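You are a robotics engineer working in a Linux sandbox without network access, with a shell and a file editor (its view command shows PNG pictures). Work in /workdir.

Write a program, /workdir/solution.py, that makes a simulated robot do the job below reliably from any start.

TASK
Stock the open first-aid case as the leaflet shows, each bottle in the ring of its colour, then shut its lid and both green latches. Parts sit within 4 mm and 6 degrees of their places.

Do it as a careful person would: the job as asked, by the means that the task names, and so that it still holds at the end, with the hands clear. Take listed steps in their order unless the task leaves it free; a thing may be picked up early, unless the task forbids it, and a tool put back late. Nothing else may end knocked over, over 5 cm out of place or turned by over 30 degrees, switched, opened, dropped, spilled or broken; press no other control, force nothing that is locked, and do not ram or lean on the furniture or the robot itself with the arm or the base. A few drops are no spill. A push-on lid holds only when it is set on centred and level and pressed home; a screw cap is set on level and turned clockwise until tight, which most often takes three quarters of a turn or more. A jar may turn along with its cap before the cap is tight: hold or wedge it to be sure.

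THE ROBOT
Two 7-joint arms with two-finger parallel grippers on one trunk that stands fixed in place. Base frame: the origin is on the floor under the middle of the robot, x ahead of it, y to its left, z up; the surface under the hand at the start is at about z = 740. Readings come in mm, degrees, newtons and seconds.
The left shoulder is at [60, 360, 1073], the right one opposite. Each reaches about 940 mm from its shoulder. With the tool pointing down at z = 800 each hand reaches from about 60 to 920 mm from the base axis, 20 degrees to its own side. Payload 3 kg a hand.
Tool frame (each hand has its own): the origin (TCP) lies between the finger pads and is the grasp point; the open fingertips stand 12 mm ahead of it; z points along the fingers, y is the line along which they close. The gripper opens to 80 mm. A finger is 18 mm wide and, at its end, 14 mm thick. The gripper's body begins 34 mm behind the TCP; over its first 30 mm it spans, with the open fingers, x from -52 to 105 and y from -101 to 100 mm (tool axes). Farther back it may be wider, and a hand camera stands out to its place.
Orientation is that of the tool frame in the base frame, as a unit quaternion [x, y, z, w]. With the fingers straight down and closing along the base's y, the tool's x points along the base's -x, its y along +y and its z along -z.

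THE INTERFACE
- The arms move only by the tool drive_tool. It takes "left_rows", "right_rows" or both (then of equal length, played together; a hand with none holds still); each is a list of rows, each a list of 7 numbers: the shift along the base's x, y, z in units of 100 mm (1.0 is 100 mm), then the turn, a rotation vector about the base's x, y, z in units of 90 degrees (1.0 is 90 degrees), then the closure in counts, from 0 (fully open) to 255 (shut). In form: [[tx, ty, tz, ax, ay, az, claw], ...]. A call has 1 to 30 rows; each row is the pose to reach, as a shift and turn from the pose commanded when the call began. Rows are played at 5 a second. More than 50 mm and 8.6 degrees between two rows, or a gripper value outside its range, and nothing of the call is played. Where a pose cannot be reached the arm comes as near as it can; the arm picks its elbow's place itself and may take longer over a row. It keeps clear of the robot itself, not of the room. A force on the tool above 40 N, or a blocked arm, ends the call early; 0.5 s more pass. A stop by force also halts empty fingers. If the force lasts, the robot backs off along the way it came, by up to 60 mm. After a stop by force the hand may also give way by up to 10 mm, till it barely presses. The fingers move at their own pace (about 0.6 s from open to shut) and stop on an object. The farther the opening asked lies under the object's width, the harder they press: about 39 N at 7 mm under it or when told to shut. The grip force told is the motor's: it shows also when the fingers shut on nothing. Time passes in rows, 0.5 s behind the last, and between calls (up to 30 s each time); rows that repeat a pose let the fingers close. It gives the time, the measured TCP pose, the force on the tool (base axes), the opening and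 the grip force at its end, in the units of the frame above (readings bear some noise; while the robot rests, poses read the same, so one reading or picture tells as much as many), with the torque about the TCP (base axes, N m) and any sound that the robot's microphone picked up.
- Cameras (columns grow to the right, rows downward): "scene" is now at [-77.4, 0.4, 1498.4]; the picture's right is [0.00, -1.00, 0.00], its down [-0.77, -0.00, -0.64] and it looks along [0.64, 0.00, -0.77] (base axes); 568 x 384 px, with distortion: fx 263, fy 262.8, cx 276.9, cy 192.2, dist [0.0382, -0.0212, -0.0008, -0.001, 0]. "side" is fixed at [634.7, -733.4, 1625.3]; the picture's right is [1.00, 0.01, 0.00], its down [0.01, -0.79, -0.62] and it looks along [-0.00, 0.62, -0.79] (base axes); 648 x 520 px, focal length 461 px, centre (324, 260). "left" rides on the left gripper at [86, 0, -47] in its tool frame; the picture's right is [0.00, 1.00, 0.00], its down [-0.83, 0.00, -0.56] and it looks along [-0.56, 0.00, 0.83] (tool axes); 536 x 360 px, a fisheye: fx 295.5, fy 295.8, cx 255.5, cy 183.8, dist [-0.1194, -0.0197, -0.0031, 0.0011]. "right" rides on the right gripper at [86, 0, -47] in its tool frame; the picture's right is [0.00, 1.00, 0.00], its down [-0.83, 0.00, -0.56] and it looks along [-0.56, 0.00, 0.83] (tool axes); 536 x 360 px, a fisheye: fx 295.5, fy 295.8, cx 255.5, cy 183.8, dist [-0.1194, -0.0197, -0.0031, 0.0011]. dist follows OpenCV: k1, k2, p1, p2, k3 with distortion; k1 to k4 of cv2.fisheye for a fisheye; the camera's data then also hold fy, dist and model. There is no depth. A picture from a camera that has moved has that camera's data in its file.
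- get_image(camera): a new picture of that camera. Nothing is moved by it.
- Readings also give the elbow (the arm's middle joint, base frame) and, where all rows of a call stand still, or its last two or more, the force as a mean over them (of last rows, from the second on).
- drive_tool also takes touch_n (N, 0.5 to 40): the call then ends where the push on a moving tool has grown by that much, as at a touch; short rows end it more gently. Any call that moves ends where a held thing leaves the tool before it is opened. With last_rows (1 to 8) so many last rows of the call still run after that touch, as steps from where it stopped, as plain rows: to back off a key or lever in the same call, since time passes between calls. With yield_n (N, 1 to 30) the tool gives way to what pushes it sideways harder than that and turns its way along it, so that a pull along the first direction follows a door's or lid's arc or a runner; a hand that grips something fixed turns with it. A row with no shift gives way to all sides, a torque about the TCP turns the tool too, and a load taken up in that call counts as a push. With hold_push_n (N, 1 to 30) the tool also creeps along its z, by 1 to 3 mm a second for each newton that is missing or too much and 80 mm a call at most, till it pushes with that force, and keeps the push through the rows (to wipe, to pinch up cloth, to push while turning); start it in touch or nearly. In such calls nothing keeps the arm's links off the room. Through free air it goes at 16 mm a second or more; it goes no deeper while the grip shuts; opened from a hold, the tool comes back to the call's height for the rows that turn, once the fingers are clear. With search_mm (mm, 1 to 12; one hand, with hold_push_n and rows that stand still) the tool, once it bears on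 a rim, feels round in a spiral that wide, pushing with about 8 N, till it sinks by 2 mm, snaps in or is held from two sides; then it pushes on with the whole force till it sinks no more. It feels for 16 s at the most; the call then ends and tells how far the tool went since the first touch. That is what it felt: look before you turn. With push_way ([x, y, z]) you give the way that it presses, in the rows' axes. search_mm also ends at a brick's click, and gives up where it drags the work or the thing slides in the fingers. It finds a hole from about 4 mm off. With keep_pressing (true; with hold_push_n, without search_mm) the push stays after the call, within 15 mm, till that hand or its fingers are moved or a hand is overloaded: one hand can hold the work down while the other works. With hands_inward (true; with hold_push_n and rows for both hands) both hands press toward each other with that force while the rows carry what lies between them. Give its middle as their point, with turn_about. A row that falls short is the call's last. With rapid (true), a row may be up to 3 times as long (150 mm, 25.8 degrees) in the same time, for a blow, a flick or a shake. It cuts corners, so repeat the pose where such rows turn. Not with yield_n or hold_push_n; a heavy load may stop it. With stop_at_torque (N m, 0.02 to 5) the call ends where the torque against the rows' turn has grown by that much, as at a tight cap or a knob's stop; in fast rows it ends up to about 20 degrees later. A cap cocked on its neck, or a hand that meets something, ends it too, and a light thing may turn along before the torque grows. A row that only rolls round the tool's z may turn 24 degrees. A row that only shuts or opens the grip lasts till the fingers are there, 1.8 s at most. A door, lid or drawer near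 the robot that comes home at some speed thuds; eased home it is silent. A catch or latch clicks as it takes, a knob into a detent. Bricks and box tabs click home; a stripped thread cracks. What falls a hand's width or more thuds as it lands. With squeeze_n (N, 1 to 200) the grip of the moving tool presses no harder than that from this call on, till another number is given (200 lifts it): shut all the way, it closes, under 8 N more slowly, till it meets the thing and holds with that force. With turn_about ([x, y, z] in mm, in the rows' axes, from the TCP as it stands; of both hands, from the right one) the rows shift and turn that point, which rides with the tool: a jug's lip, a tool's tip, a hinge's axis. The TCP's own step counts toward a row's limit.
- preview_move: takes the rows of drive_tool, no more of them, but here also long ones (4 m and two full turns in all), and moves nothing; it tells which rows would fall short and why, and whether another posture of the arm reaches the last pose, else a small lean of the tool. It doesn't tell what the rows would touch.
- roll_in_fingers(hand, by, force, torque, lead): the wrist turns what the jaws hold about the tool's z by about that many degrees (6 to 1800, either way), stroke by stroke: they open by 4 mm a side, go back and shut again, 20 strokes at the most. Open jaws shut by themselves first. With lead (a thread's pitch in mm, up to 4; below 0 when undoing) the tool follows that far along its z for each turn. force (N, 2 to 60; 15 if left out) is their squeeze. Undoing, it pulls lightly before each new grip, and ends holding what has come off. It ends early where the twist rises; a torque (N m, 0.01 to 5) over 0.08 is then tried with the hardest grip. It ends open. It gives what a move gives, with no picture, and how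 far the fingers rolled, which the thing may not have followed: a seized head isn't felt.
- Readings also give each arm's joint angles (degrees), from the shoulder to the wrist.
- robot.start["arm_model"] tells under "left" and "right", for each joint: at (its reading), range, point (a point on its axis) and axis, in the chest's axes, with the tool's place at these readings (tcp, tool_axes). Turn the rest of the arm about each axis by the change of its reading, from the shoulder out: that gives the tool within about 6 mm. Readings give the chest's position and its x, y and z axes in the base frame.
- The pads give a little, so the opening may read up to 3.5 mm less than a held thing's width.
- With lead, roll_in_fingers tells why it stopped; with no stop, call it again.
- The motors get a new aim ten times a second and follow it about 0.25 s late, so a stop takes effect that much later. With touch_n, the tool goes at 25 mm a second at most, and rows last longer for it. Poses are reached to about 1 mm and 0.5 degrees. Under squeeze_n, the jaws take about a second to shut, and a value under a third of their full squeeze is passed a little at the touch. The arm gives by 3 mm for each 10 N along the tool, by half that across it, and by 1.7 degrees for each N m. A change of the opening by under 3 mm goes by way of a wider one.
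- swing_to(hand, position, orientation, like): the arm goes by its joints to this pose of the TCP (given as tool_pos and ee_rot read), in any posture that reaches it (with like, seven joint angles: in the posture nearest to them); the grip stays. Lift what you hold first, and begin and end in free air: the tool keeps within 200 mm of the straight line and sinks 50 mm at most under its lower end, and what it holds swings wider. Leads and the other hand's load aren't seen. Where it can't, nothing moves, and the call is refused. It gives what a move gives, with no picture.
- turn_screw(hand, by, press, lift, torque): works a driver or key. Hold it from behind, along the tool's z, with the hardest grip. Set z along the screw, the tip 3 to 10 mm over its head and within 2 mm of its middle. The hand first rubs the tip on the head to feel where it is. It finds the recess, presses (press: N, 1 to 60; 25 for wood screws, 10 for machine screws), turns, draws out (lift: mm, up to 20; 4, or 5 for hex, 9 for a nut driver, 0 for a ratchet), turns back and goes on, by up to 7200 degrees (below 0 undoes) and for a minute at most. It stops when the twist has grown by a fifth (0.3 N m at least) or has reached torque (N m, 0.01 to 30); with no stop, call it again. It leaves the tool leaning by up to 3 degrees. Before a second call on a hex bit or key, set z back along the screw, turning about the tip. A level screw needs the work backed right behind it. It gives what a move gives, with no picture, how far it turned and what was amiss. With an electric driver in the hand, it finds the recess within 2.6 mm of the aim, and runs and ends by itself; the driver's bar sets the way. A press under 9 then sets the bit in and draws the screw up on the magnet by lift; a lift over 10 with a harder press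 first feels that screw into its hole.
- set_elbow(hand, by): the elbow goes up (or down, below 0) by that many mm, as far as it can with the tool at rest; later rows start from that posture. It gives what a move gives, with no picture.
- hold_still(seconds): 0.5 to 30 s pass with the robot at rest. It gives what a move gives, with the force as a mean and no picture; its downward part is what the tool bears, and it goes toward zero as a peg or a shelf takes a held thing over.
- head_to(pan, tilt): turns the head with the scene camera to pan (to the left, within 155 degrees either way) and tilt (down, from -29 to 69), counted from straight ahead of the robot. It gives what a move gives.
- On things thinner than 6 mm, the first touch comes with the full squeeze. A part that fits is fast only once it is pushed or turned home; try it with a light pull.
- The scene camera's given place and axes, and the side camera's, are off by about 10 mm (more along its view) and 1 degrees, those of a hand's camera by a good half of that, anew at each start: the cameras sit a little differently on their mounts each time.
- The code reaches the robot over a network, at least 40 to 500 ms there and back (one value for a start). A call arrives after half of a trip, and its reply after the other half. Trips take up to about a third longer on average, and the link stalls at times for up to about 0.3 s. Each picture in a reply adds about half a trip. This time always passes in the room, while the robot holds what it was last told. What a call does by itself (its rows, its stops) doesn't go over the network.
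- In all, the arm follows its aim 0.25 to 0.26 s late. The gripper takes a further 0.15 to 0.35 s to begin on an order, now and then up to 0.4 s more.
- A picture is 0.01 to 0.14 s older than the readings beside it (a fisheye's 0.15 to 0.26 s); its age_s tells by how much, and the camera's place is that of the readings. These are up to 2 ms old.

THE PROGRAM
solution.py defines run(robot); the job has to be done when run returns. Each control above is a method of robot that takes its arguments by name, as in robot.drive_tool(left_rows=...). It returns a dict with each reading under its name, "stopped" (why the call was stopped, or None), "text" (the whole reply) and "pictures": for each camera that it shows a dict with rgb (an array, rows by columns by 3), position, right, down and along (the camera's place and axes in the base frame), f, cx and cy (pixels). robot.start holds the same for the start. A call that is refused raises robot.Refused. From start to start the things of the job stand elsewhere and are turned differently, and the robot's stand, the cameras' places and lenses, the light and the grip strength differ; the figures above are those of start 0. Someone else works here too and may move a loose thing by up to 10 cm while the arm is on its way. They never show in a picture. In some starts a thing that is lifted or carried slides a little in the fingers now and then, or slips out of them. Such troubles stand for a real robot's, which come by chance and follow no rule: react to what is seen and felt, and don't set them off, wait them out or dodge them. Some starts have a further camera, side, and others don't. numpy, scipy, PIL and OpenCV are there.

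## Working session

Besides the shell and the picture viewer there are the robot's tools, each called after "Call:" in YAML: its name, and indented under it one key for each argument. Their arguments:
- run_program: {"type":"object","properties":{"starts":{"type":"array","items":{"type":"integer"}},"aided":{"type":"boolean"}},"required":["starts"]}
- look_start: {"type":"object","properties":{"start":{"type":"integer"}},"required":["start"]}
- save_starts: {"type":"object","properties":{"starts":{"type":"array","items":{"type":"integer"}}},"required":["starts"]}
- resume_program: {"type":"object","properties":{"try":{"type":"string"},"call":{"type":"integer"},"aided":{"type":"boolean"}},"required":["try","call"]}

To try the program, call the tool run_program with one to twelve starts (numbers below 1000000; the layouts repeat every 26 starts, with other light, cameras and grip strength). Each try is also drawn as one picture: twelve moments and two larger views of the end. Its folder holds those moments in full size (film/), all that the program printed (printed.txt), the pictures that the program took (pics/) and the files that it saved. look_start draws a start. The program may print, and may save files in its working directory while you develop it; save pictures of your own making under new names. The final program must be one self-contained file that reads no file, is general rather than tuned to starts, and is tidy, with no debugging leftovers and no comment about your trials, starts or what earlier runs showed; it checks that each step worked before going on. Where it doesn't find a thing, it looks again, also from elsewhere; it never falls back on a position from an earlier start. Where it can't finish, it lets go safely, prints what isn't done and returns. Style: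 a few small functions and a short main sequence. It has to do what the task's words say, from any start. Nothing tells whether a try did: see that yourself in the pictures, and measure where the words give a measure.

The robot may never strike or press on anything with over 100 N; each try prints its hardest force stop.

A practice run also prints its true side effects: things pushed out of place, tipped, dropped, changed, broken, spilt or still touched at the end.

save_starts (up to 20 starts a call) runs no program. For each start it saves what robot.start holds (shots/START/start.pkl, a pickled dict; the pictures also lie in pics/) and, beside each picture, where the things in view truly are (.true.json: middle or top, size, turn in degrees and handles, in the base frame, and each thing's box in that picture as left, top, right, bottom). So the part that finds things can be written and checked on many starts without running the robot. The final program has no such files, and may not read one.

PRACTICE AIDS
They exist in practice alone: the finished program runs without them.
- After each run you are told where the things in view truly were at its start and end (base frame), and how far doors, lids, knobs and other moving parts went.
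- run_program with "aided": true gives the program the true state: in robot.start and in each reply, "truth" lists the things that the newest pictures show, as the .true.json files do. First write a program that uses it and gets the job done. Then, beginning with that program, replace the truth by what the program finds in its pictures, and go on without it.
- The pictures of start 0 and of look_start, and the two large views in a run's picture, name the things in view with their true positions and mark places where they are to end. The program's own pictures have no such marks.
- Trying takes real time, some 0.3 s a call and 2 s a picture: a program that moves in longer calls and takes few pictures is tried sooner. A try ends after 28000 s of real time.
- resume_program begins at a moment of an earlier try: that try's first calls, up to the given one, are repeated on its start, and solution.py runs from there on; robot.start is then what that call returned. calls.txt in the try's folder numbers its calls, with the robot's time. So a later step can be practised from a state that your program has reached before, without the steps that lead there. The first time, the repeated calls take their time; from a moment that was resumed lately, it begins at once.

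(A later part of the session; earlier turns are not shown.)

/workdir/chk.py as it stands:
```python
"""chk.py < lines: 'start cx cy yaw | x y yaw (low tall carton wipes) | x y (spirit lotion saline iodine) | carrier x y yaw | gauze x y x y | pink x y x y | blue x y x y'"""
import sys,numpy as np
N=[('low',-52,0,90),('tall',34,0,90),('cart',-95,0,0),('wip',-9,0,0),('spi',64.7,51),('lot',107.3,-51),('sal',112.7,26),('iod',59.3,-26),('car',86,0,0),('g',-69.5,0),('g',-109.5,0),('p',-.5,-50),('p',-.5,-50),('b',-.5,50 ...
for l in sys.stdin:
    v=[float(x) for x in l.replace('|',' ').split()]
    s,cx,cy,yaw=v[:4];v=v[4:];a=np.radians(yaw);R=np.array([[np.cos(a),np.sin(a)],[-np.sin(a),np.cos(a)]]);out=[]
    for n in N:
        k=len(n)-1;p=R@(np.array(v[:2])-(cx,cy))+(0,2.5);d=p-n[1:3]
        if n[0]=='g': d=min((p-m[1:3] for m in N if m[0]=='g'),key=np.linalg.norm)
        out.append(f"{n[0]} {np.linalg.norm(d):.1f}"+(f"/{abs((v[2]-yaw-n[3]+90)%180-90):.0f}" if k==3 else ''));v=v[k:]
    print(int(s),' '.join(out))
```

Call:
run_program:
  starts: [150,135,136,137,138,139,140,141,142,143,144,145]

```text
start 150: the program ran to its end; ended at 1846 s after 885 calls; force stops 0; side effects: none; picture: runs/042_start150/film.png
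truly, at the start (base frame, mm): first-aid case middle [444.0, -16.0, 780.0], turned -2.0 degrees; low divider middle [697.0, 136.0, 767.0], turned -88.0 degrees; tall divider middle [747.0, 137.0, 780.0], turned -88.0 degrees; chest syrup carton middle [472.0, 377.0, 760.0], turned -102.0 degrees; blue wipes pack middle [703.0, 357.0, 754.0], turned 54.0 degrees; spirit bottle middle [730.0, -80.0, 798.0], turned 137.0 degrees; lotion bottle middle [340.0, -519.0, 789.0], turned -144.0 degrees; saline bottle middle [528.0, -412.0, 788.0], turned -149.0 degrees; iodine bottle middle [685.0, -359.0, 784.0], turned -33.0 degrees; bottle carrier middle [756.0, -199.0, 784.0], turned 110.0 degrees; sleeved gauze bandage middle [511.0, -202.0, 754.0], turned 170.0 degrees; sleeved gauze bandage middle [615.0, -308.0, 754.0], turned 175.0 degrees; pink strapping roll middle [378.0, -154.0, 752.0], turned -43.0 degrees; pink strapping roll middle [702.0, -527.0, 752.0], turned 162.0 degrees; blue strapping roll middle [588.0, -182.0, 752.0], turned 74.0 degrees; blue strapping roll middle [579.0, -483.0, 752.0], turned 62.0 degrees
truly, at the end (base frame, mm): first-aid case middle [444.0, -16.0, 780.0], turned -2.0 degrees; low divider middle [392.0, -18.0, 765.0], turned -92.0 degrees; tall divider middle [478.0, -20.0, 778.0], turned 88.0 degrees; chest syrup carton middle [349.0, -16.0, 764.0], turned 179.0 degrees; blue wipes pack middle [434.0, -19.0, 758.0], turned -2.0 degrees; spirit bottle middle [509.0, 30.0, 806.0], turned 61.0 degrees; lotion bottle middle [548.0, -73.0, 797.0], turned -130.0 degrees; saline bottle middle [556.0, 4.0, 796.0], turned -76.0 degrees; iodine bottle middle [501.0, -46.0, 792.0], turned -19.0 degrees; bottle carrier middle [528.0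, -21.0, 788.0], turned -1.0 degrees; sleeved gauze bandage middle [335.0, -16.0, 806.0], turned -2.0 degrees; sleeved gauze bandage middle [375.0, -16.0, 806.0], turned 178.0 degrees; pink strapping roll middle [442.0, -69.0, 829.0], turned 0.0 degrees; pink strapping roll middle [442.0, -69.0, 804.0], turned -140.0 degrees; blue strapping roll middle [445.0, 31.0, 829.0], turned 56.0 degrees; blue strapping roll middle [445.0, 31.0, 804.0], turned 104.0 degrees
The case is stocked and latched.

start 135: the program ran to its end; ended at 1803 s after 1035 calls; force stops 0; side effects: none; picture: runs/042_start135/film.png
truly, at the start (base frame, mm): first-aid case middle [554.0, -73.0, 780.0], turned 4.0 degrees; low divider middle [716.0, 201.0, 767.0], turned -113.0 degrees; tall divider middle [762.0, 181.0, 780.0], turned -113.0 degrees; chest syrup carton middle [602.0, 422.0, 760.0], turned -7.0 degrees; blue wipes pack middle [728.0, 408.0, 754.0], turned 132.0 degrees; spirit bottle middle [531.0, -472.0, 798.0], turned 96.0 degrees; lotion bottle middle [725.0, -531.0, 789.0], turned 24.0 degrees; saline bottle middle [858.0, -224.0, 788.0], turned 3.0 degrees; iodine bottle middle [941.0, -283.0, 784.0], turned -1.0 degrees; bottle carrier middle [829.0, -90.0, 784.0], turned -24.0 degrees; sleeved gauze bandage middle [399.0, -260.0, 754.0], turned 146.0 degrees; sleeved gauze bandage middle [563.0, -289.0, 754.0], turned -173.0 degrees; pink strapping roll middle [312.0, -289.0, 752.0], turned -151.0 degrees; pink strapping roll middle [426.0, -363.0, 752.0], turned -10.0 degrees; blue strapping roll middle [422.0, -520.0, 752.0], turned -142.0 degrees; blue strapping roll middle [612.0, -481.0, 752.0], turned -147.0 degrees
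truly, at the end (base frame, mm): first-aid case middle [556.0, -73.0, 780.0], turned 4.0 degrees; low divider middle [504.0, -80.0, 765.0], turned -86.0 degrees; tall divider middle [590.0, -74.0, 778.0], turned -86.0 degrees; chest syrup carton middle [461.0, -82.0, 764.0], turned -176.0 degrees; blue wipes pack middle [548.0, -75.0, 758.0], turned 4.0 degrees; spirit bottle middle [615.0, -19.0, 806.0], turned -171.0 degrees; lotion bottle middle [665.0, -119.0, 797.0], turned 72.0 degrees; saline bottle middle [665.0, -42.0, 796.0], turned 22.0 degrees; iodine bottle middle [615.0, -97.0, 792.0], turned 33.0 degrees; bottle carrier middle [640.0, -69.0, 788.0], turned 4.0 degrees; sleeved gauze bandage middle [448.0, -84.0, 806.0], turned 4.0 degrees; sleeved gauze bandage middle [486.0, -81.0, 806.0], turned 4.0 degrees; pink strapping roll middle [560.0, -126.0, 804.0], turned -101.0 degrees; pink strapping roll middle [560.0, -125.0, 829.0], turned -7.0 degrees; blue strapping roll middle [553.0, -26.0, 829.0], turned 138.0 degrees; blue strapping roll middle [553.0, -27.0, 804.0], turned -82.0 degrees
The case is stocked and latched.

start 136: the program ran to its end; ended at 2313 s after 1106 calls; force stops 0; side effects: none; picture: runs/042_start136/film.png
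truly, at the start (base frame, mm): first-aid case middle [478.0, -48.0, 780.0], turned 172.0 degrees; low divider middle [725.0, 296.0, 767.0], turned -101.0 degrees; tall divider middle [774.0, 286.0, 780.0], turned -101.0 degrees; chest syrup carton middle [498.0, 418.0, 760.0], turned -100.0 degrees; blue wipes pack middle [681.0, 485.0, 754.0], turned -39.0 degrees; spirit bottle middle [797.0, -383.0, 798.0], turned -88.0 degrees; lotion bottle middle [743.0, -273.0, 789.0], turned -85.0 degrees; saline bottle middle [899.0, -338.0, 788.0], turned -166.0 degrees; iodine bottle middle [697.0, -453.0, 784.0], turned 165.0 degrees; bottle carrier middle [785.0, -49.0, 784.0], turned 166.0 degrees; sleeved gauze bandage middle [494.0, -237.0, 754.0], turned 167.0 degrees; sleeved gauze bandage middle [616.0, -289.0, 754.0], turned 174.0 degrees; pink strapping roll middle [617.0, -418.0, 752.0], turned -158.0 degrees; pink strapping roll middle [418.0, -426.0, 752.0], turned -170.0 degrees; blue strapping roll middle [384.0, -198.0, 752.0], turned -157.0 degrees; blue strapping roll middle [396.0, -268.0, 752.0], turned -89.0 degrees
truly, at the end (base frame, mm): first-aid case middle [554.0, 32.0, 780.0], turned -168.0 degrees; low divider middle [604.0, 44.0, 765.0], turned 101.0 degrees; tall divider middle [520.0, 26.0, 778.0], turned -79.0 degrees; chest syrup carton middle [646.0, 52.0, 764.0], turned -169.0 degrees; blue wipes pack middle [562.0, 36.0, 758.0], turned -169.0 degrees; spirit bottle middle [501.0, -30.0, 806.0], turned 132.0 degrees; lotion bottle middle [439.0, 62.0, 797.0], turned -56.0 degrees; saline bottle middle [448.0, -14.0, 796.0], turned 85.0 degrees; iodine bottle middle [491.0, 47.0, 792.0], turned -169.0 degrees; bottle carrier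 middle [470.0, 16.0, 788.0], turned -169.0 degrees; sleeved gauze bandage middle [660.0, 55.0, 806.0], turned 11.0 degrees; sleeved gauze bandage middle [622.0, 47.0, 806.0], turned -168.0 degrees; pink strapping roll middle [543.0, 82.0, 829.0], turned -117.0 degrees; pink strapping roll middle [544.0, 83.0, 804.0], turned -82.0 degrees; blue strapping roll middle [564.0, -15.0, 829.0], turned 34.0 degrees; blue strapping roll middle [564.0, -16.0, 804.0], turned 71.0 degrees
The case is stocked and latched.

start 137: the program ran to its end; ended at 1749 s after 965 calls; force stops 0; side effects: none; picture: runs/042_start137/film.png
truly, at the start (base frame, mm): first-aid case middle [414.0, 41.0, 780.0], turned -179.0 degrees; low divider middle [753.0, 273.0, 767.0], turned -93.0 degrees; tall divider middle [803.0, 271.0, 780.0], turned -93.0 degrees; chest syrup carton middle [581.0, 481.0, 760.0], turned 110.0 degrees; blue wipes pack middle [783.0, 469.0, 754.0], turned 171.0 degrees; spirit bottle middle [450.0, -251.0, 798.0], turned 85.0 degrees; lotion bottle middle [897.0, -449.0, 789.0], turned 143.0 degrees; saline bottle middle [703.0, -501.0, 788.0], turned 82.0 degrees; iodine bottle middle [615.0, -413.0, 784.0], turned 132.0 degrees; bottle carrier middle [851.0, -23.0, 784.0], turned -176.0 degrees; sleeved gauze bandage middle [560.0, -167.0, 754.0], turned -177.0 degrees; sleeved gauze bandage middle [729.0, -267.0, 754.0], turned -156.0 degrees; pink strapping roll middle [768.0, -441.0, 752.0], turned 171.0 degrees; pink strapping roll middle [438.0, -436.0, 752.0], turned 72.0 degrees; blue strapping roll middle [567.0, -345.0, 752.0], turned 172.0 degrees; blue strapping roll middle [938.0, -341.0, 752.0], turned 141.0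 degrees
truly, at the end (base frame, mm): first-aid case middle [456.0, 125.0, 780.0], turned -178.0 degrees; low divider middle [508.0, 130.0, 765.0], turned 92.0 degrees; tall divider middle [421.0, 127.0, 778.0], turned -88.0 degrees; chest syrup carton middle [550.0, 130.0, 764.0], turned 2.0 degrees; blue wipes pack middle [463.0, 129.0, 758.0], turned 2.0 degrees; spirit bottle middle [393.0, 73.0, 806.0], turned 178.0 degrees; lotion bottle middle [345.0, 174.0, 797.0], turned -34.0 degrees; saline bottle middle [343.0, 97.0, 796.0], turned 115.0 degrees; iodine bottle middle [395.0, 151.0, 792.0], turned -121.0 degrees; bottle carrier middle [369.0, 124.0, 788.0], turned -178.0 degrees; sleeved gauze bandage middle [564.0, 133.0, 806.0], turned -178.0 degrees; sleeved gauze bandage middle [523.0, 131.0, 806.0], turned -178.0 degrees; pink strapping roll middle [453.0, 179.0, 804.0], turned -97.0 degrees; pink strapping roll middle [453.0, 179.0, 829.0], turned 90.0 degrees; blue strapping roll middle [457.0, 79.0, 829.0], turned 53.0 degrees; blue strapping roll middle [457.0, 79.0, 804.0], turned 53.0 degrees
The case is stocked and latched.

start 138: the program ran to its end; ended at 1576 s after 869 calls; force stops 0; side effects: none; picture: runs/042_start138/film.png
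truly, at the start (base frame, mm): first-aid case middle [467.0, 133.0, 780.0], turned 82.0 degrees; low divider middle [718.0, 321.0, 767.0], turned -114.0 degrees; tall divider middle [764.0, 301.0, 780.0], turned -114.0 degrees; chest syrup carton middle [584.0, 563.0, 760.0], turned 1.0 degrees; blue wipes pack middle [726.0, 528.0, 754.0], turned 100.0 degrees; spirit bottle middle [443.0, -342.0, 798.0], turned 34.0 degrees; lotion bottle middle [719.0, -256.0, 789.0], turned -25.0 degrees; saline bottle middle [768.0, -3.0, 788.0], turned 51.0 degrees; iodine bottle middle [862.0, -316.0, 784.0], turned -82.0 degrees; bottle carrier middle [768.0, -135.0, 784.0], turned -90.0 degrees; sleeved gauze bandage middle [628.0, -31.0, 754.0], turned -171.0 degrees; sleeved gauze bandage middle [494.0, -116.0, 754.0], turned 146.0 degrees; pink strapping roll middle [620.0, -145.0, 752.0], turned 44.0 degrees; pink strapping roll middle [527.0, -219.0, 752.0], turned -135.0 degrees; blue strapping roll middle [643.0, -266.0, 752.0], turned -44.0 degrees; blue strapping roll middle [267.0, -112.0, 752.0], turned -23.0 degrees
truly, at the end (base frame, mm): first-aid case middle [466.0, 133.0, 780.0], turned 82.0 degrees; low divider middle [462.0, 81.0, 765.0], turned 173.0 degrees; tall divider middle [473.0, 167.0, 778.0], turned -7.0 degrees; chest syrup carton middle [456.0, 39.0, 764.0], turned 82.0 degrees; blue wipes pack middle [468.0, 126.0, 758.0], turned -97.0 degrees; spirit bottle middle [427.0, 203.0, 806.0], turned 41.0 degrees; lotion bottle middle [533.0, 231.0, 797.0], turned -3.0 degrees; saline bottle middle [459.0, 246.0, 796.0], turned 148.0 degrees; iodine bottle middle [502.0, 187.0, 792.0], turned -60.0 degrees; bottle carrier middle [480.0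, 217.0, 788.0], turned 82.0 degrees; sleeved gauze bandage middle [459.0, 63.0, 806.0], turned 82.0 degrees; sleeved gauze bandage middle [454.0, 25.0, 806.0], turned -98.0 degrees; pink strapping roll middle [518.0, 127.0, 829.0], turned 96.0 degrees; pink strapping roll middle [518.0, 126.0, 804.0], turned -113.0 degrees; blue strapping roll middle [420.0, 139.0, 829.0], turned -52.0 degrees; blue strapping roll middle [419.0, 140.0, 804.0], turned -16.0 degrees
The case is stocked and latched.

start 139: the program ran to its end; ended at 2138 s after 1040 calls; force stops 0; side effects: none; picture: runs/042_start139/film.png
truly, at the start (base frame, mm): first-aid case middle [640.0, -7.0, 780.0], turned 178.0 degrees; low divider middle [786.0, 219.0, 767.0], turned -109.0 degrees; tall divider middle [833.0, 202.0, 780.0], turned -109.0 degrees; chest syrup carton middle [559.0, 464.0, 760.0], turned 17.0 degrees; blue wipes pack middle [767.0, 489.0, 754.0], turned 155.0 degrees; spirit bottle middle [504.0, -382.0, 798.0], turned -72.0 degrees; lotion bottle middle [824.0, -245.0, 789.0], turned 6.0 degrees; saline bottle middle [732.0, -305.0, 788.0], turned -25.0 degrees; iodine bottle middle [669.0, -436.0, 784.0], turned -50.0 degrees; bottle carrier middle [940.0, -174.0, 784.0], turned -159.0 degrees; sleeved gauze bandage middle [569.0, -213.0, 754.0], turned 177.0 degrees; sleeved gauze bandage middle [659.0, -234.0, 754.0], turned -170.0 degrees; pink strapping roll middle [741.0, -218.0, 752.0], turned -179.0 degrees; pink strapping roll middle [403.0, -411.0, 752.0], turned 99.0 degrees; blue strapping roll middle [454.0, -137.0, 752.0], turned -178.0 degrees; blue strapping roll middle [600.0, -490.0, 752.0], turned 133.0 degrees
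truly, at the end (base frame, mm): first-aid case middle [563.0, 152.0, 780.0], turned 158.0 degrees; low divider middle [612.0, 134.0, 765.0], turned 68.0 degrees; tall divider middle [532.0, 166.0, 778.0], turned -112.0 degrees; chest syrup carton middle [651.0, 118.0, 764.0], turned 157.0 degrees; blue wipes pack middle [570.0, 152.0, 758.0], turned -22.0 degrees; spirit bottle middle [484.0, 130.0, 806.0], turned 11.0 degrees; lotion bottle middle [483.0, 241.0, 797.0], turned 29.0 degrees; saline bottle middle [449.0, 172.0, 796.0], turned 73.0 degrees; iodine bottle middle [518.0, 200.0, 792.0], turned 79.0 degrees; bottle carrier middle [484.0, 186.0, 788.0], turned 158.0 degrees; sleeved gauze bandage middle [665.0, 114.0, 806.0], turned -22.0 degrees; sleeved gauze bandage middle [629.0, 129.0, 806.0], turned -21.0 degrees; pink strapping roll middle [584.0, 200.0, 829.0], turned -112.0 degrees; pink strapping roll middle [583.0, 201.0, 804.0], turned 152.0 degrees; blue strapping roll middle [546.0, 107.0, 804.0], turned -65.0 degrees; blue strapping roll middle [546.0, 107.0, 829.0], turned -174.0 degrees
The case is stocked and latched.

start 140: the program ran to its end; ended at 1596 s after 955 calls; force stops 0; side effects: none; picture: runs/042_start140/film.png
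truly, at the start (base frame, mm): first-aid case middle [594.0, 27.0, 780.0], turned -3.0 degrees; low divider middle [763.0, 289.0, 767.0], turned -72.0 degrees; tall divider middle [810.0, 304.0, 780.0], turned -72.0 degrees; chest syrup carton middle [578.0, 459.0, 760.0], turned -129.0 degrees; blue wipes pack middle [746.0, 464.0, 754.0], turned -11.0 degrees; spirit bottle middle [462.0, -463.0, 798.0], turned 127.0 degrees; lotion bottle middle [748.0, -338.0, 789.0], turned 133.0 degrees; saline bottle middle [378.0, -238.0, 788.0], turned 96.0 degrees; iodine bottle middle [647.0, -351.0, 784.0], turned 13.0 degrees; bottle carrier middle [891.0, -141.0, 784.0], turned 72.0 degrees; sleeved gauze bandage middle [509.0, -242.0, 754.0], turned -168.0 degrees; sleeved gauze bandage middle [702.0, -217.0, 754.0], turned 149.0 degrees; pink strapping roll middle [485.0, -110.0, 752.0], turned -80.0 degrees; pink strapping roll middle [597.0, -480.0, 752.0], turned 157.0 degrees; blue strapping roll middle [594.0, -160.0, 752.0], turned 139.0 degrees; blue strapping roll middle [515.0, -347.0, 752.0], turned 149.0 degrees
truly, at the end (base frame, mm): first-aid case middle [592.0, 23.0, 780.0], turned -3.0 degrees; low divider middle [540.0, 24.0, 765.0], turned -93.0 degrees; tall divider middle [626.0, 18.0, 778.0], turned -93.0 degrees; chest syrup carton middle [497.0, 26.0, 764.0], turned 177.0 degrees; blue wipes pack middle [583.0, 22.0, 758.0], turned -3.0 degrees; spirit bottle middle [658.0, 70.0, 806.0], turned 65.0 degrees; lotion bottle middle [696.0, -34.0, 797.0], turned 174.0 degrees; saline bottle middle [705.0, 42.0, 796.0], turned -13.0 degrees; iodine bottle middle [649.0, -7.0, 792.0], turned -20.0 degrees; bottle carrier middle [677.0,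 17.0, 788.0], turned -3.0 degrees; sleeved gauze bandage middle [484.0, 28.0, 806.0], turned 177.0 degrees; sleeved gauze bandage middle [523.0, 24.0, 806.0], turned -3.0 degrees; pink strapping roll middle [590.0, -28.0, 829.0], turned -84.0 degrees; pink strapping roll middle [590.0, -30.0, 804.0], turned -102.0 degrees; blue strapping roll middle [595.0, 70.0, 829.0], turned 136.0 degrees; blue strapping roll middle [595.0, 70.0, 804.0], turned 176.0 degrees
The case is stocked and latched.

start 141: the program ran to its end; ended at 1549 s after 928 calls; force stops 0; side effects: none; picture: runs/042_start141/film.png
truly, at the start (base frame, mm): first-aid case middle [593.0, 45.0, 780.0], turned -100.0 degrees; low divider middle [694.0, 320.0, 767.0], turned -70.0 degrees; tall divider middle [741.0, 337.0, 780.0], turned -70.0 degrees; chest syrup carton middle [406.0, 477.0, 760.0], turned 1.0 degrees; blue wipes pack middle [688.0, 504.0, 754.0], turned -30.0 degrees; spirit bottle middle [624.0, -148.0, 798.0], turned -89.0 degrees; lotion bottle middle [580.0, -385.0, 789.0], turned -103.0 degrees; saline bottle middle [693.0, -212.0, 788.0], turned -86.0 degrees; iodine bottle middle [919.0, -225.0, 784.0], turned -33.0 degrees; bottle carrier middle [849.0, -106.0, 784.0], turned -72.0 degrees; sleeved gauze bandage middle [503.0, -225.0, 754.0], turned 164.0 degrees; sleeved gauze bandage middle [571.0, -195.0, 754.0], turned 180.0 degrees; pink strapping roll middle [355.0, -276.0, 752.0], turned -173.0 degrees; pink strapping roll middle [809.0, -326.0, 752.0], turned 139.0 degrees; blue strapping roll middle [740.0, -310.0, 752.0], turned -144.0 degrees; blue strapping roll middle [432.0, -94.0, 752.0], turned -53.0 degrees
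truly, at the end (base frame, mm): first-aid case middle [593.0, 47.0, 780.0], turned -60.0 degrees; low divider middle [565.0, 91.0, 765.0], turned 30.0 degrees; tall divider middle [607.0, 16.0, 778.0], turned 30.0 degrees; chest syrup carton middle [544.0, 129.0, 764.0], turned -60.0 degrees; blue wipes pack middle [587.0, 54.0, 758.0], turned -60.0 degrees; spirit bottle middle [669.0, 15.0, 806.0], turned 166.0 degrees; lotion bottle middle [601.0, -73.0, 797.0], turned -103.0 degrees; saline bottle middle [670.0, -39.0, 796.0], turned -11.0 degrees; iodine bottle middle [599.0, -19.0, 792.0], turned 72.0 degrees; bottle carrier middle [635.0, -29.0, 788.0], turned -60.0 degrees; sleeved gauze bandage middle [537.0, 140.0, 806.0], turned 120.0 degrees; sleeved gauze bandage middle [557.0, 105.0, 806.0], turned -60.0 degrees; pink strapping roll middle [547.0, 21.0, 804.0], turned 37.0 degrees; pink strapping roll middle [548.0, 21.0, 829.0], turned -146.0 degrees; blue strapping roll middle [633.0, 70.0, 804.0], turned -69.0 degrees; blue strapping roll middle [635.0, 70.0, 829.0], turned -23.0 degrees
The case is stocked and latched.

start 142: the program ran to its end; ended at 1847 s after 912 calls; force stops 0; side effects: none; picture: runs/042_start142/film.png
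truly, at the start (base frame, mm): first-aid case middle [400.0, -52.0, 780.0], turned 7.0 degrees; low divider middle [698.0, 100.0, 767.0], turned -102.0 degrees; tall divider middle [746.0, 90.0, 780.0], turned -102.0 degrees; chest syrup carton middle [484.0, 363.0, 760.0], turned -73.0 degrees; blue wipes pack middle [652.0, 442.0, 754.0], turned -100.0 degrees; spirit bottle middle [905.0, -405.0, 798.0], turned -159.0 degrees; lotion bottle middle [664.0, -430.0, 789.0], turned -168.0 degrees; saline bottle middle [580.0, -180.0, 788.0], turned 177.0 degrees; iodine bottle middle [761.0, -430.0, 784.0], turned 175.0 degrees; bottle carrier middle [770.0, -151.0, 784.0], turned 81.0 degrees; sleeved gauze bandage middle [437.0, -253.0, 754.0], turned -167.0 degrees; sleeved gauze bandage middle [503.0, -333.0, 754.0], turned 180.0 degrees; pink strapping roll middle [376.0, -429.0, 752.0], turned -94.0 degrees; pink strapping roll middle [610.0, -312.0, 752.0], turned -99.0 degrees; blue strapping roll middle [635.0, -40.0, 752.0], turned 169.0 degrees; blue strapping roll middle [673.0, -266.0, 752.0], turned 122.0 degrees
truly, at the end (base frame, mm): first-aid case middle [399.0, -55.0, 780.0], turned 7.0 degrees; low divider middle [348.0, -64.0, 765.0], turned 97.0 degrees; tall divider middle [434.0, -54.0, 778.0], turned -83.0 degrees; chest syrup carton middle [306.0, -68.0, 764.0], turned -174.0 degrees; blue wipes pack middle [391.0, -57.0, 758.0], turned -174.0 degrees; spirit bottle middle [458.0, 1.0, 806.0], turned -32.0 degrees; lotion bottle middle [511.0, -96.0, 797.0], turned -161.0 degrees; saline bottle middle [507.0, -18.0, 796.0], turned -132.0 degrees; iodine bottle middle [460.0, -76.0, 792.0], turned -134.0 degrees; bottle carrier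 middle [484.0, -47.0, 788.0], turned 6.0 degrees; sleeved gauze bandage middle [332.0, -66.0, 806.0], turned -173.0 degrees; sleeved gauze bandage middle [292.0, -70.0, 806.0], turned -173.0 degrees; pink strapping roll middle [405.0, -108.0, 804.0], turned -27.0 degrees; pink strapping roll middle [405.0, -108.0, 829.0], turned 73.0 degrees; blue strapping roll middle [393.0, -8.0, 804.0], turned 145.0 degrees; blue strapping roll middle [393.0, -7.0, 829.0], turned 159.0 degrees
The case is stocked and latched.

start 143: the program ran to its end; ended at 1714 s after 871 calls; force stops 0; side effects: none; picture: runs/042_start143/film.png
truly, at the start (base frame, mm): first-aid case middle [417.0, -21.0, 780.0], turned 160.0 degrees; low divider middle [667.0, 240.0, 767.0], turned -95.0 degrees; tall divider middle [717.0, 236.0, 780.0], turned -95.0 degrees; chest syrup carton middle [562.0, 432.0, 760.0], turned -53.0 degrees; blue wipes pack middle [733.0, 447.0, 754.0], turned 163.0 degrees; spirit bottle middle [837.0, -521.0, 798.0], turned -41.0 degrees; lotion bottle middle [651.0, -493.0, 789.0], turned 13.0 degrees; saline bottle middle [695.0, -312.0, 788.0], turned -24.0 degrees; iodine bottle middle [381.0, -353.0, 784.0], turned 180.0 degrees; bottle carrier middle [731.0, -43.0, 784.0], turned -89.0 degrees; sleeved gauze bandage middle [523.0, -287.0, 754.0], turned -179.0 degrees; sleeved gauze bandage middle [604.0, -330.0, 754.0], turned -156.0 degrees; pink strapping roll middle [422.0, -225.0, 752.0], turned 51.0 degrees; pink strapping roll middle [761.0, -272.0, 752.0], turned -85.0 degrees; blue strapping roll middle [661.0, -230.0, 752.0], turned 173.0 degrees; blue strapping roll middle [763.0, -539.0, 752.0], turned 7.0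 degrees
truly, at the end (base frame, mm): first-aid case middle [501.0, 61.0, 780.0], turned 161.0 degrees; low divider middle [551.0, 45.0, 765.0], turned 71.0 degrees; tall divider middle [470.0, 73.0, 778.0], turned -109.0 degrees; chest syrup carton middle [591.0, 32.0, 764.0], turned 161.0 degrees; blue wipes pack middle [510.0, 60.0, 758.0], turned -18.0 degrees; spirit bottle middle [424.0, 36.0, 806.0], turned -151.0 degrees; lotion bottle middle [419.0, 147.0, 797.0], turned 68.0 degrees; saline bottle middle [388.0, 76.0, 796.0], turned 62.0 degrees; iodine bottle middle [456.0, 106.0, 792.0], turned -170.0 degrees; bottle carrier middle [421.0, 91.0, 788.0], turned 160.0 degrees; sleeved gauze bandage middle [605.0, 27.0, 806.0], turned 161.0 degrees; sleeved gauze bandage middle [568.0, 41.0, 806.0], turned -19.0 degrees; pink strapping roll middle [519.0, 110.0, 829.0], turned 121.0 degrees; pink strapping roll middle [519.0, 110.0, 804.0], turned -29.0 degrees; blue strapping roll middle [487.0, 16.0, 829.0], turned -146.0 degrees; blue strapping roll middle [487.0, 16.0, 804.0], turned 63.0 degrees
The case is stocked and latched.

start 144: the program ran to its end; ended at 2001 s after 972 calls; force stops 0; side effects: none; picture: runs/042_start144/film.png
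truly, at the start (base frame, mm): first-aid case middle [672.0, -56.0, 780.0], turned 69.0 degrees; low divider middle [687.0, 222.0, 767.0], turned -87.0 degrees; tall divider middle [737.0, 225.0, 780.0], turned -87.0 degrees; chest syrup carton middle [520.0, 409.0, 760.0], turned 155.0 degrees; blue wipes pack middle [735.0, 389.0, 754.0], turned -18.0 degrees; spirit bottle middle [530.0, -419.0, 798.0], turned -42.0 degrees; lotion bottle middle [765.0, -470.0, 789.0], turned -36.0 degrees; saline bottle middle [527.0, -506.0, 788.0], turned 85.0 degrees; iodine bottle middle [366.0, -536.0, 784.0], turned 11.0 degrees; bottle carrier middle [807.0, -331.0, 784.0], turned -177.0 degrees; sleeved gauze bandage middle [467.0, -326.0, 754.0], turned 178.0 degrees; sleeved gauze bandage middle [536.0, -309.0, 754.0], turned 178.0 degrees; pink strapping roll middle [405.0, -144.0, 752.0], turned -156.0 degrees; pink strapping roll middle [691.0, -274.0, 752.0], turned -110.0 degrees; blue strapping roll middle [620.0, -348.0, 752.0], turned 24.0 degrees; blue strapping roll middle [298.0, -396.0, 752.0], turned -170.0 degrees
truly, at the end (base frame, mm): first-aid case middle [593.0, -57.0, 780.0], turned 68.0 degrees; low divider middle [575.0, -106.0, 765.0], turned 158.0 degrees; tall divider middle [607.0, -26.0, 778.0], turned 158.0 degrees; chest syrup carton middle [558.0, -145.0, 764.0], turned -113.0 degrees; blue wipes pack middle [590.0, -66.0, 758.0], turned 67.0 degrees; spirit bottle middle [573.0, 21.0, 806.0], turned 160.0 degrees; lotion bottle middle [683.0, 20.0, 797.0], turned -14.0 degrees; saline bottle middle [615.0, 55.0, 796.0], turned -88.0 degrees; iodine bottle middle [642.0, -14.0, 792.0], turned -57.0 degrees; bottle carrier middle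 [627.0, 21.0, 788.0], turned 67.0 degrees; sleeved gauze bandage middle [553.0, -159.0, 806.0], turned 68.0 degrees; sleeved gauze bandage middle [568.0, -123.0, 806.0], turned -112.0 degrees; pink strapping roll middle [640.0, -77.0, 829.0], turned -65.0 degrees; pink strapping roll middle [640.0, -77.0, 804.0], turned -102.0 degrees; blue strapping roll middle [548.0, -40.0, 829.0], turned 47.0 degrees; blue strapping roll middle [548.0, -39.0, 804.0], turned 138.0 degrees
The case is stocked and latched.

start 145: the program ran to its end; ended at 2422 s after 1319 calls; force stops 0; side effects: none; picture: runs/042_start145/film.png
truly, at the start (base frame, mm): first-aid case middle [668.0, 53.0, 780.0], turned 175.0 degrees; low divider middle [664.0, 259.0, 767.0], turned -72.0 degrees; tall divider middle [711.0, 274.0, 780.0], turned -72.0 degrees; chest syrup carton middle [370.0, 497.0, 760.0], turned -65.0 degrees; blue wipes pack middle [711.0, 426.0, 754.0], turned 71.0 degrees; spirit bottle middle [458.0, -466.0, 798.0], turned 106.0 degrees; lotion bottle middle [441.0, -315.0, 789.0], turned 174.0 degrees; saline bottle middle [632.0, -248.0, 788.0], turned -172.0 degrees; iodine bottle middle [685.0, -407.0, 784.0], turned -37.0 degrees; bottle carrier middle [761.0, -172.0, 784.0], turned -157.0 degrees; sleeved gauze bandage middle [407.0, -190.0, 754.0], turned -177.0 degrees; sleeved gauze bandage middle [533.0, -127.0, 754.0], turned -158.0 degrees; pink strapping roll middle [435.0, 41.0, 752.0], turned -173.0 degrees; pink strapping roll middle [575.0, -335.0, 752.0], turned 177.0 degrees; blue strapping roll middle [312.0, -286.0, 752.0], turned 33.0 degrees; blue strapping roll middle [524.0, -399.0, 752.0], turned -23.0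 degrees
truly, at the end (base frame, mm): first-aid case middle [658.0, 54.0, 780.0], turned 178.0 degrees; low divider middle [711.0, 55.0, 765.0], turned -92.0 degrees; tall divider middle [625.0, 58.0, 778.0], turned -92.0 degrees; chest syrup carton middle [753.0, 53.0, 764.0], turned -2.0 degrees; blue wipes pack middle [669.0, 57.0, 758.0], turned 1.0 degrees; spirit bottle middle [591.0, 7.0, 806.0], turned 178.0 degrees; lotion bottle middle [554.0, 112.0, 797.0], turned 156.0 degrees; saline bottle middle [545.0, 35.0, 796.0], turned -69.0 degrees; iodine bottle middle [601.0, 84.0, 792.0], turned -39.0 degrees; bottle carrier middle [572.0, 59.0, 788.0], turned 177.0 degrees; sleeved gauze bandage middle [727.0, 54.0, 806.0], turned 178.0 degrees; sleeved gauze bandage middle [768.0, 51.0, 806.0], turned 178.0 degrees; pink strapping roll middle [661.0, 106.0, 829.0], turned -146.0 degrees; pink strapping roll middle [661.0, 106.0, 804.0], turned -138.0 degrees; blue strapping roll middle [657.0, 7.0, 804.0], turned 151.0 degrees; blue strapping roll middle [657.0, 7.0, 829.0], turned 35.0 degrees
The case is stocked and latched.
```

```bash
cd /workdir; python chk.py <<E
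150 444 -16 -2 392 -18 -92 478 -20 88 349 -16 179 434 -19 -2 509 30 548 -73 556 4 501 -46 528 -21 -1 335 -16 375 -16 442 -69 442 -69 445 31 445 31
135 556 -73 4 504 -80 -86 590 -74 -86 461 -82 -176 548 -75 4 615 -19 665 -119 665 -42 615 -97 640 -69 4 448 -84 486 -81 560 -126 560 -125 553 -26 553 -27
136 554 32 -168 604 44 101 520 26 -79 646 52 -169 562 36 -169 501 -30 439 62 448 -14 491 47 470 16 -169 660 55 622 47 543 82 544 83 564 -15 564 -16
137 456 125 -178 508 130 92 421 127 -88 550 130 2 463 129 2 393 73 345 174 343 97 395 151 369 124 -178 564 133 523 131 453 179 453 179 457 79 457 79
138 466 133 82 462 81 173 473 167 -7 456 39 82 468 126 -97 427 203 533 231 459 246 502 187 480 217 82 459 63 454 25 518 127 518 126 420 139 419 140
139 563 152 158 612 134 68 532 166 -112 651 118 157 570 152 -22 484 130 483 241 449 172 518 200 484 186 158 665 114 629 129 584 200 583 201 546 107 546 107
140 592 23 -3 540 24 -93 626 18 -93 497 26 177 583 22 -3 658 70 696 -34 705 42 649 -7 677 17 -3 484 28 523 24 590 -28 590 -30 595 70 595 70
141 593 47 -60 565 91 30 607 16 30 544 129 -60 587 54 -60 669 15 601 -73 670 -39 599 -19 635 -29 -60 537 140 557 105 547 21 548 21 633 70 635 70
142 399 -55 7 348 -64 97 434 -54 -83 306 -68 -174 391 -57 -174 458 1 511 -96 507 -18 460 -76 484 -47 6 332 -66 292 -70 405 -108 405 -108 393 -8 393 -7
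143 501 61 161 551 45 71 470 73 -109 591 32 161 510 60 -18 424 36 419 147 388 76 456 106 421 91 160 605 27 568 41 519 110 519 110 487 16 487 16
144 593 -57 68 575 -106 158 607 -26 158 558 -145 -113 590 -66 67 573 21 683 20 615 55 642 -14 627 21 67 553 -159 568 -123 640 -77 640 -77 548 -40 548 -39
145 658 54 178 711 55 -92 625 58 -92 753 53 -2 669 57 1 591 7 554 112 545 35 601 84 572 59 177 727 54 768 51 661 106 661 106 657 7 657 7
E
ls runs/042_start145 runs/042_start145/film; cat > t3.py <<'E'
import glob,cv2,numpy as np,sys
ims=[]
for d in sorted(glob.glob(f'runs/{sys.argv[1]}_start*')):
    fs=sorted(glob.glob(d+'/pics/*.png'),key=lambda f:int(f.split('/')[-1].split('_')[0]))
    for f in fs[-2:]:
        im=cv2.imread(f)[50:320,105:405];im=cv2.rotate(cv2.convertScaleAbs(im,alpha=min(2.5,120/im.mean())),cv2.ROTATE_180);cv2.putText(im,d[-3:],(3,16),0,.6,(0,255,255),2);ims.append(im)
while len(ims)%6: ims.append(ims[0]*0)
cv2.imwrite('v1.png',np.vstack([np.hstack(ims[i:i+6]) for i in range(0,len(ims),6)]))
E
python t3.py 042
```

```text
150 low 1.3/0 tall 0.3/0 cart 0.8/1 wip 1.2/0 spi 1.4 lot 1.4 sal 1.5 iod 1.4 car 1.9/1 g 1.4 g 0.5 p 0.6 p 0.6 b 0.5 b 0.5
135 low 0.9/0 tall 0.9/0 cart 0.4/0 wip 1.4/0 spi 2.4 lot 1.8 sal 1.8 iod 2.2 car 2.0/0 g 1.4 g 1.1 p 1.0 p 0.9 b 0.9 b 1.6
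136 low 1.3/1 tall 1.4/1 cart 2.2/1 wip 0.4/1 spi 1.1 lot 1.1 sal 0.8 iod 1.1 car 0.9/1 g 2.3 g 2.0 p 1.6 p 0.6 b 0.7 b 1.7
137 low 0.7/0 tall 1.2/0 cart 1.2/0 wip 2.2/0 spi 1.3 lot 2.0 sal 1.3 iod 0.8 car 1.1/0 g 2.2 g 2.6 p 2.3 p 2.3 b 1.9 b 1.9
138 low 0.8/1 tall 0.7/1 cart 0.9/0 wip 2.4/1 spi 0.8 lot 1.2 sal 2.0 iod 0.9 car 0.9/0 g 0.9 g 1.1 p 1.8 p 0.8 b 1.1 b 0.9
139 low 0.9/0 tall 1.1/0 cart 1.3/1 wip 2.5/0 spi 1.5 lot 1.0 sal 0.8 iod 0.9 car 0.6/0 g 0.8 g 1.0 p 1.0 p 0.5 b 0.8 b 0.8
140 low 0.8/0 tall 0.7/0 cart 0.5/0 wip 1.0/0 spi 2.3 lot 2.1 sal 1.6 iod 1.7 car 1.2/0 g 2.3 g 0.6 p 1.9 p 1.4 b 1.1 b 1.1
141 low 0.3/0 tall 0.9/0 cart 1.2/0 wip 0.8/0 spi 1.7 lot 0.8 sal 0.3 iod 1.1 car 1.2/0 g 1.1 g 1.3 p 0.3 p 0.7 b 1.5 b 1.6
142 low 0.4/0 tall 1.2/0 cart 1.4/1 wip 1.7/1 spi 0.7 lot 1.4 sal 1.0 iod 1.3 car 0.7/1 g 1.7 g 1.6 p 0.8 p 0.8 b 0.3 b 1.0
143 low 1.4/0 tall 1.5/0 cart 0.8/0 wip 0.5/1 spi 0.2 lot 2.1 sal 1.3 iod 2.2 car 0.6/1 g 0.8 g 0.5 p 0.6 p 0.6 b 1.0 b 1.0
144 low 0.9/0 tall 1.1/0 cart 2.0/1 wip 2.0/1 spi 0.7 lot 2.5 sal 2.0 iod 1.4 car 1.0/1 g 1.4 g 1.4 p 1.5 p 1.5 b 0.8 b 1.0
145 low 1.0/0 tall 0.9/0 cart 0.2/0 wip 2.1/3 spi 1.0 lot 1.6 sal 0.7 iod 1.4 car 0.5/1 g 0.5 g 1.7 p 0.8 p 0.8 b 0.5 b 0.5
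runs/042_start145:
calls.txt
film
film.png
pics
printed.txt
solution.py

runs/042_start145/film:
00_0s.png
01_54s.png
02_130s.png
03_233s.png
04_357s.png
05_554s.png
06_802s.png
07_992s.png
08_1243s.png
09_1615s.png
10_1987s.png
11_2422s.png
```

View /workdir/v1.png

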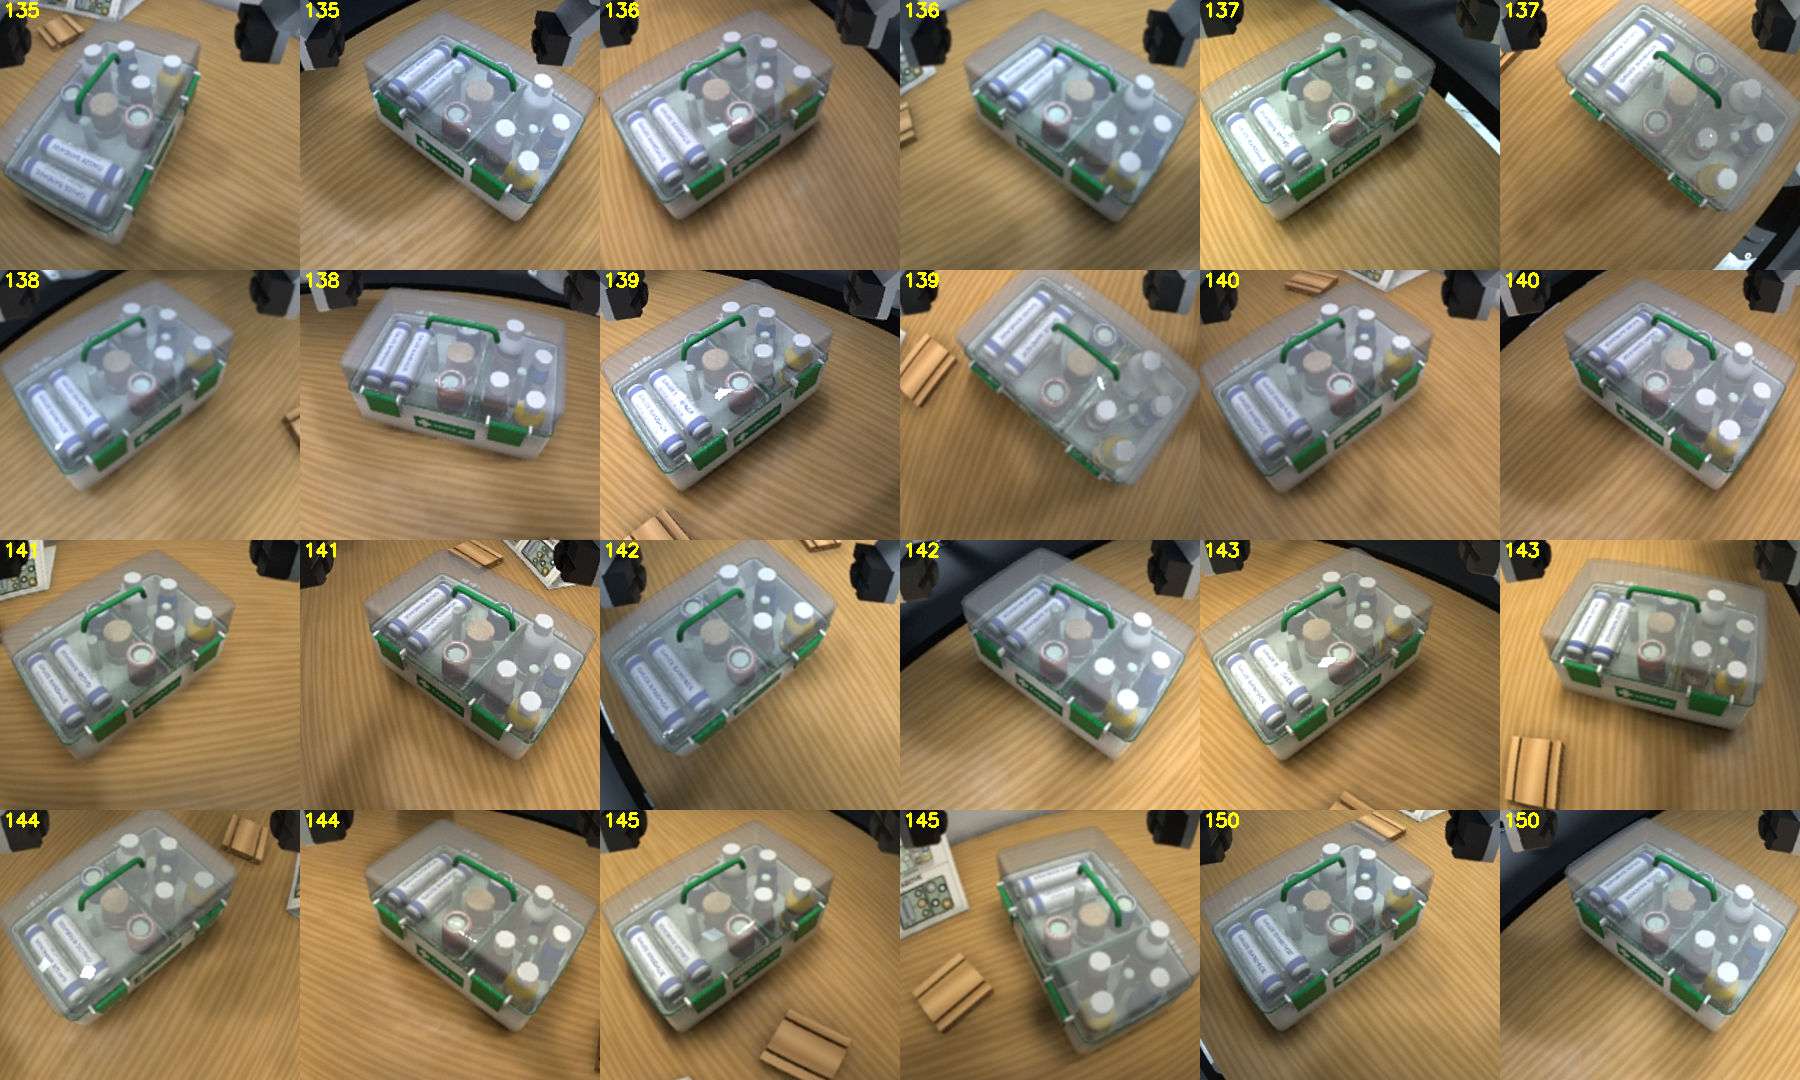

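```bash
cd /workdir && cp -r src src_042; head -c 600 runs/042_start145/pics/100_*.json; echo; sed -n 200,206p runs/042_start145/calls.txt; for d in runs/042*; do echo -n "$(basename $d):$(ls $d/pics/*.png | wc -l) "; done; echo; cat > t4.py <<'E'
import glob,cv2,numpy as np,sys
d=f'runs/{sys.argv[1]}';fs=sorted(glob.glob(d+'/pics/*.png'),key=lambda f:int(f.split('/')[-1].split('_')[0]));sel=eval('fs['+sys.argv[2]+']');ims=[]
for f in sel:
    im=cv2.imread(f)[:,30:490];im=cv2.resize(im,(160,125),interpolation=cv2.INTER_AREA);im=cv2.convertScaleAbs(im,alpha=min(2.5,115/im.mean()));cv2.putText(im,f'{fs.index(f)}'+f.split('_')[-1][0],(2,12),0,.45,(0,255,255),1);ims.append(im)
while len(ims)%12: ims.append(ims[0]*0)
cv2.imwrite('v1.png',np.vstack([np.hstack(ims[i:i+12]) for i in range(0,len(ims),12)]))
E
python t4.py 042_start145 18:138
```

```text
{"position": [726.7, 134.9, 907.1], "right": [0.9962, -0.0874, -0.0007], "down": [-0.0718, -0.822, 0.5649], "along": [-0.05, -0.5627, -0.8252], "f": 295.5, "cx": 255.5, "cy": 183.8, "fy": 295.8, "dist": [-0.1194, -0.0197, -0.0031, 0.0011], "model": "fisheye", "age_s": 0.24}
200 359.1 s hold_still
201 362.4 s drive_tool
202 363.5 s drive_tool
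203 364.6 s hold_still
204 365.8 s hold_still
205 367.0 s hold_still
206 369.2 s drive_tool
042_start135:207 042_start136:213 042_start137:194 042_start138:178 042_start139:205 042_start140:194 042_start141:195 042_start142:188 042_start143:180 042_start144:192 042_start145:232 042_start150:182 
```

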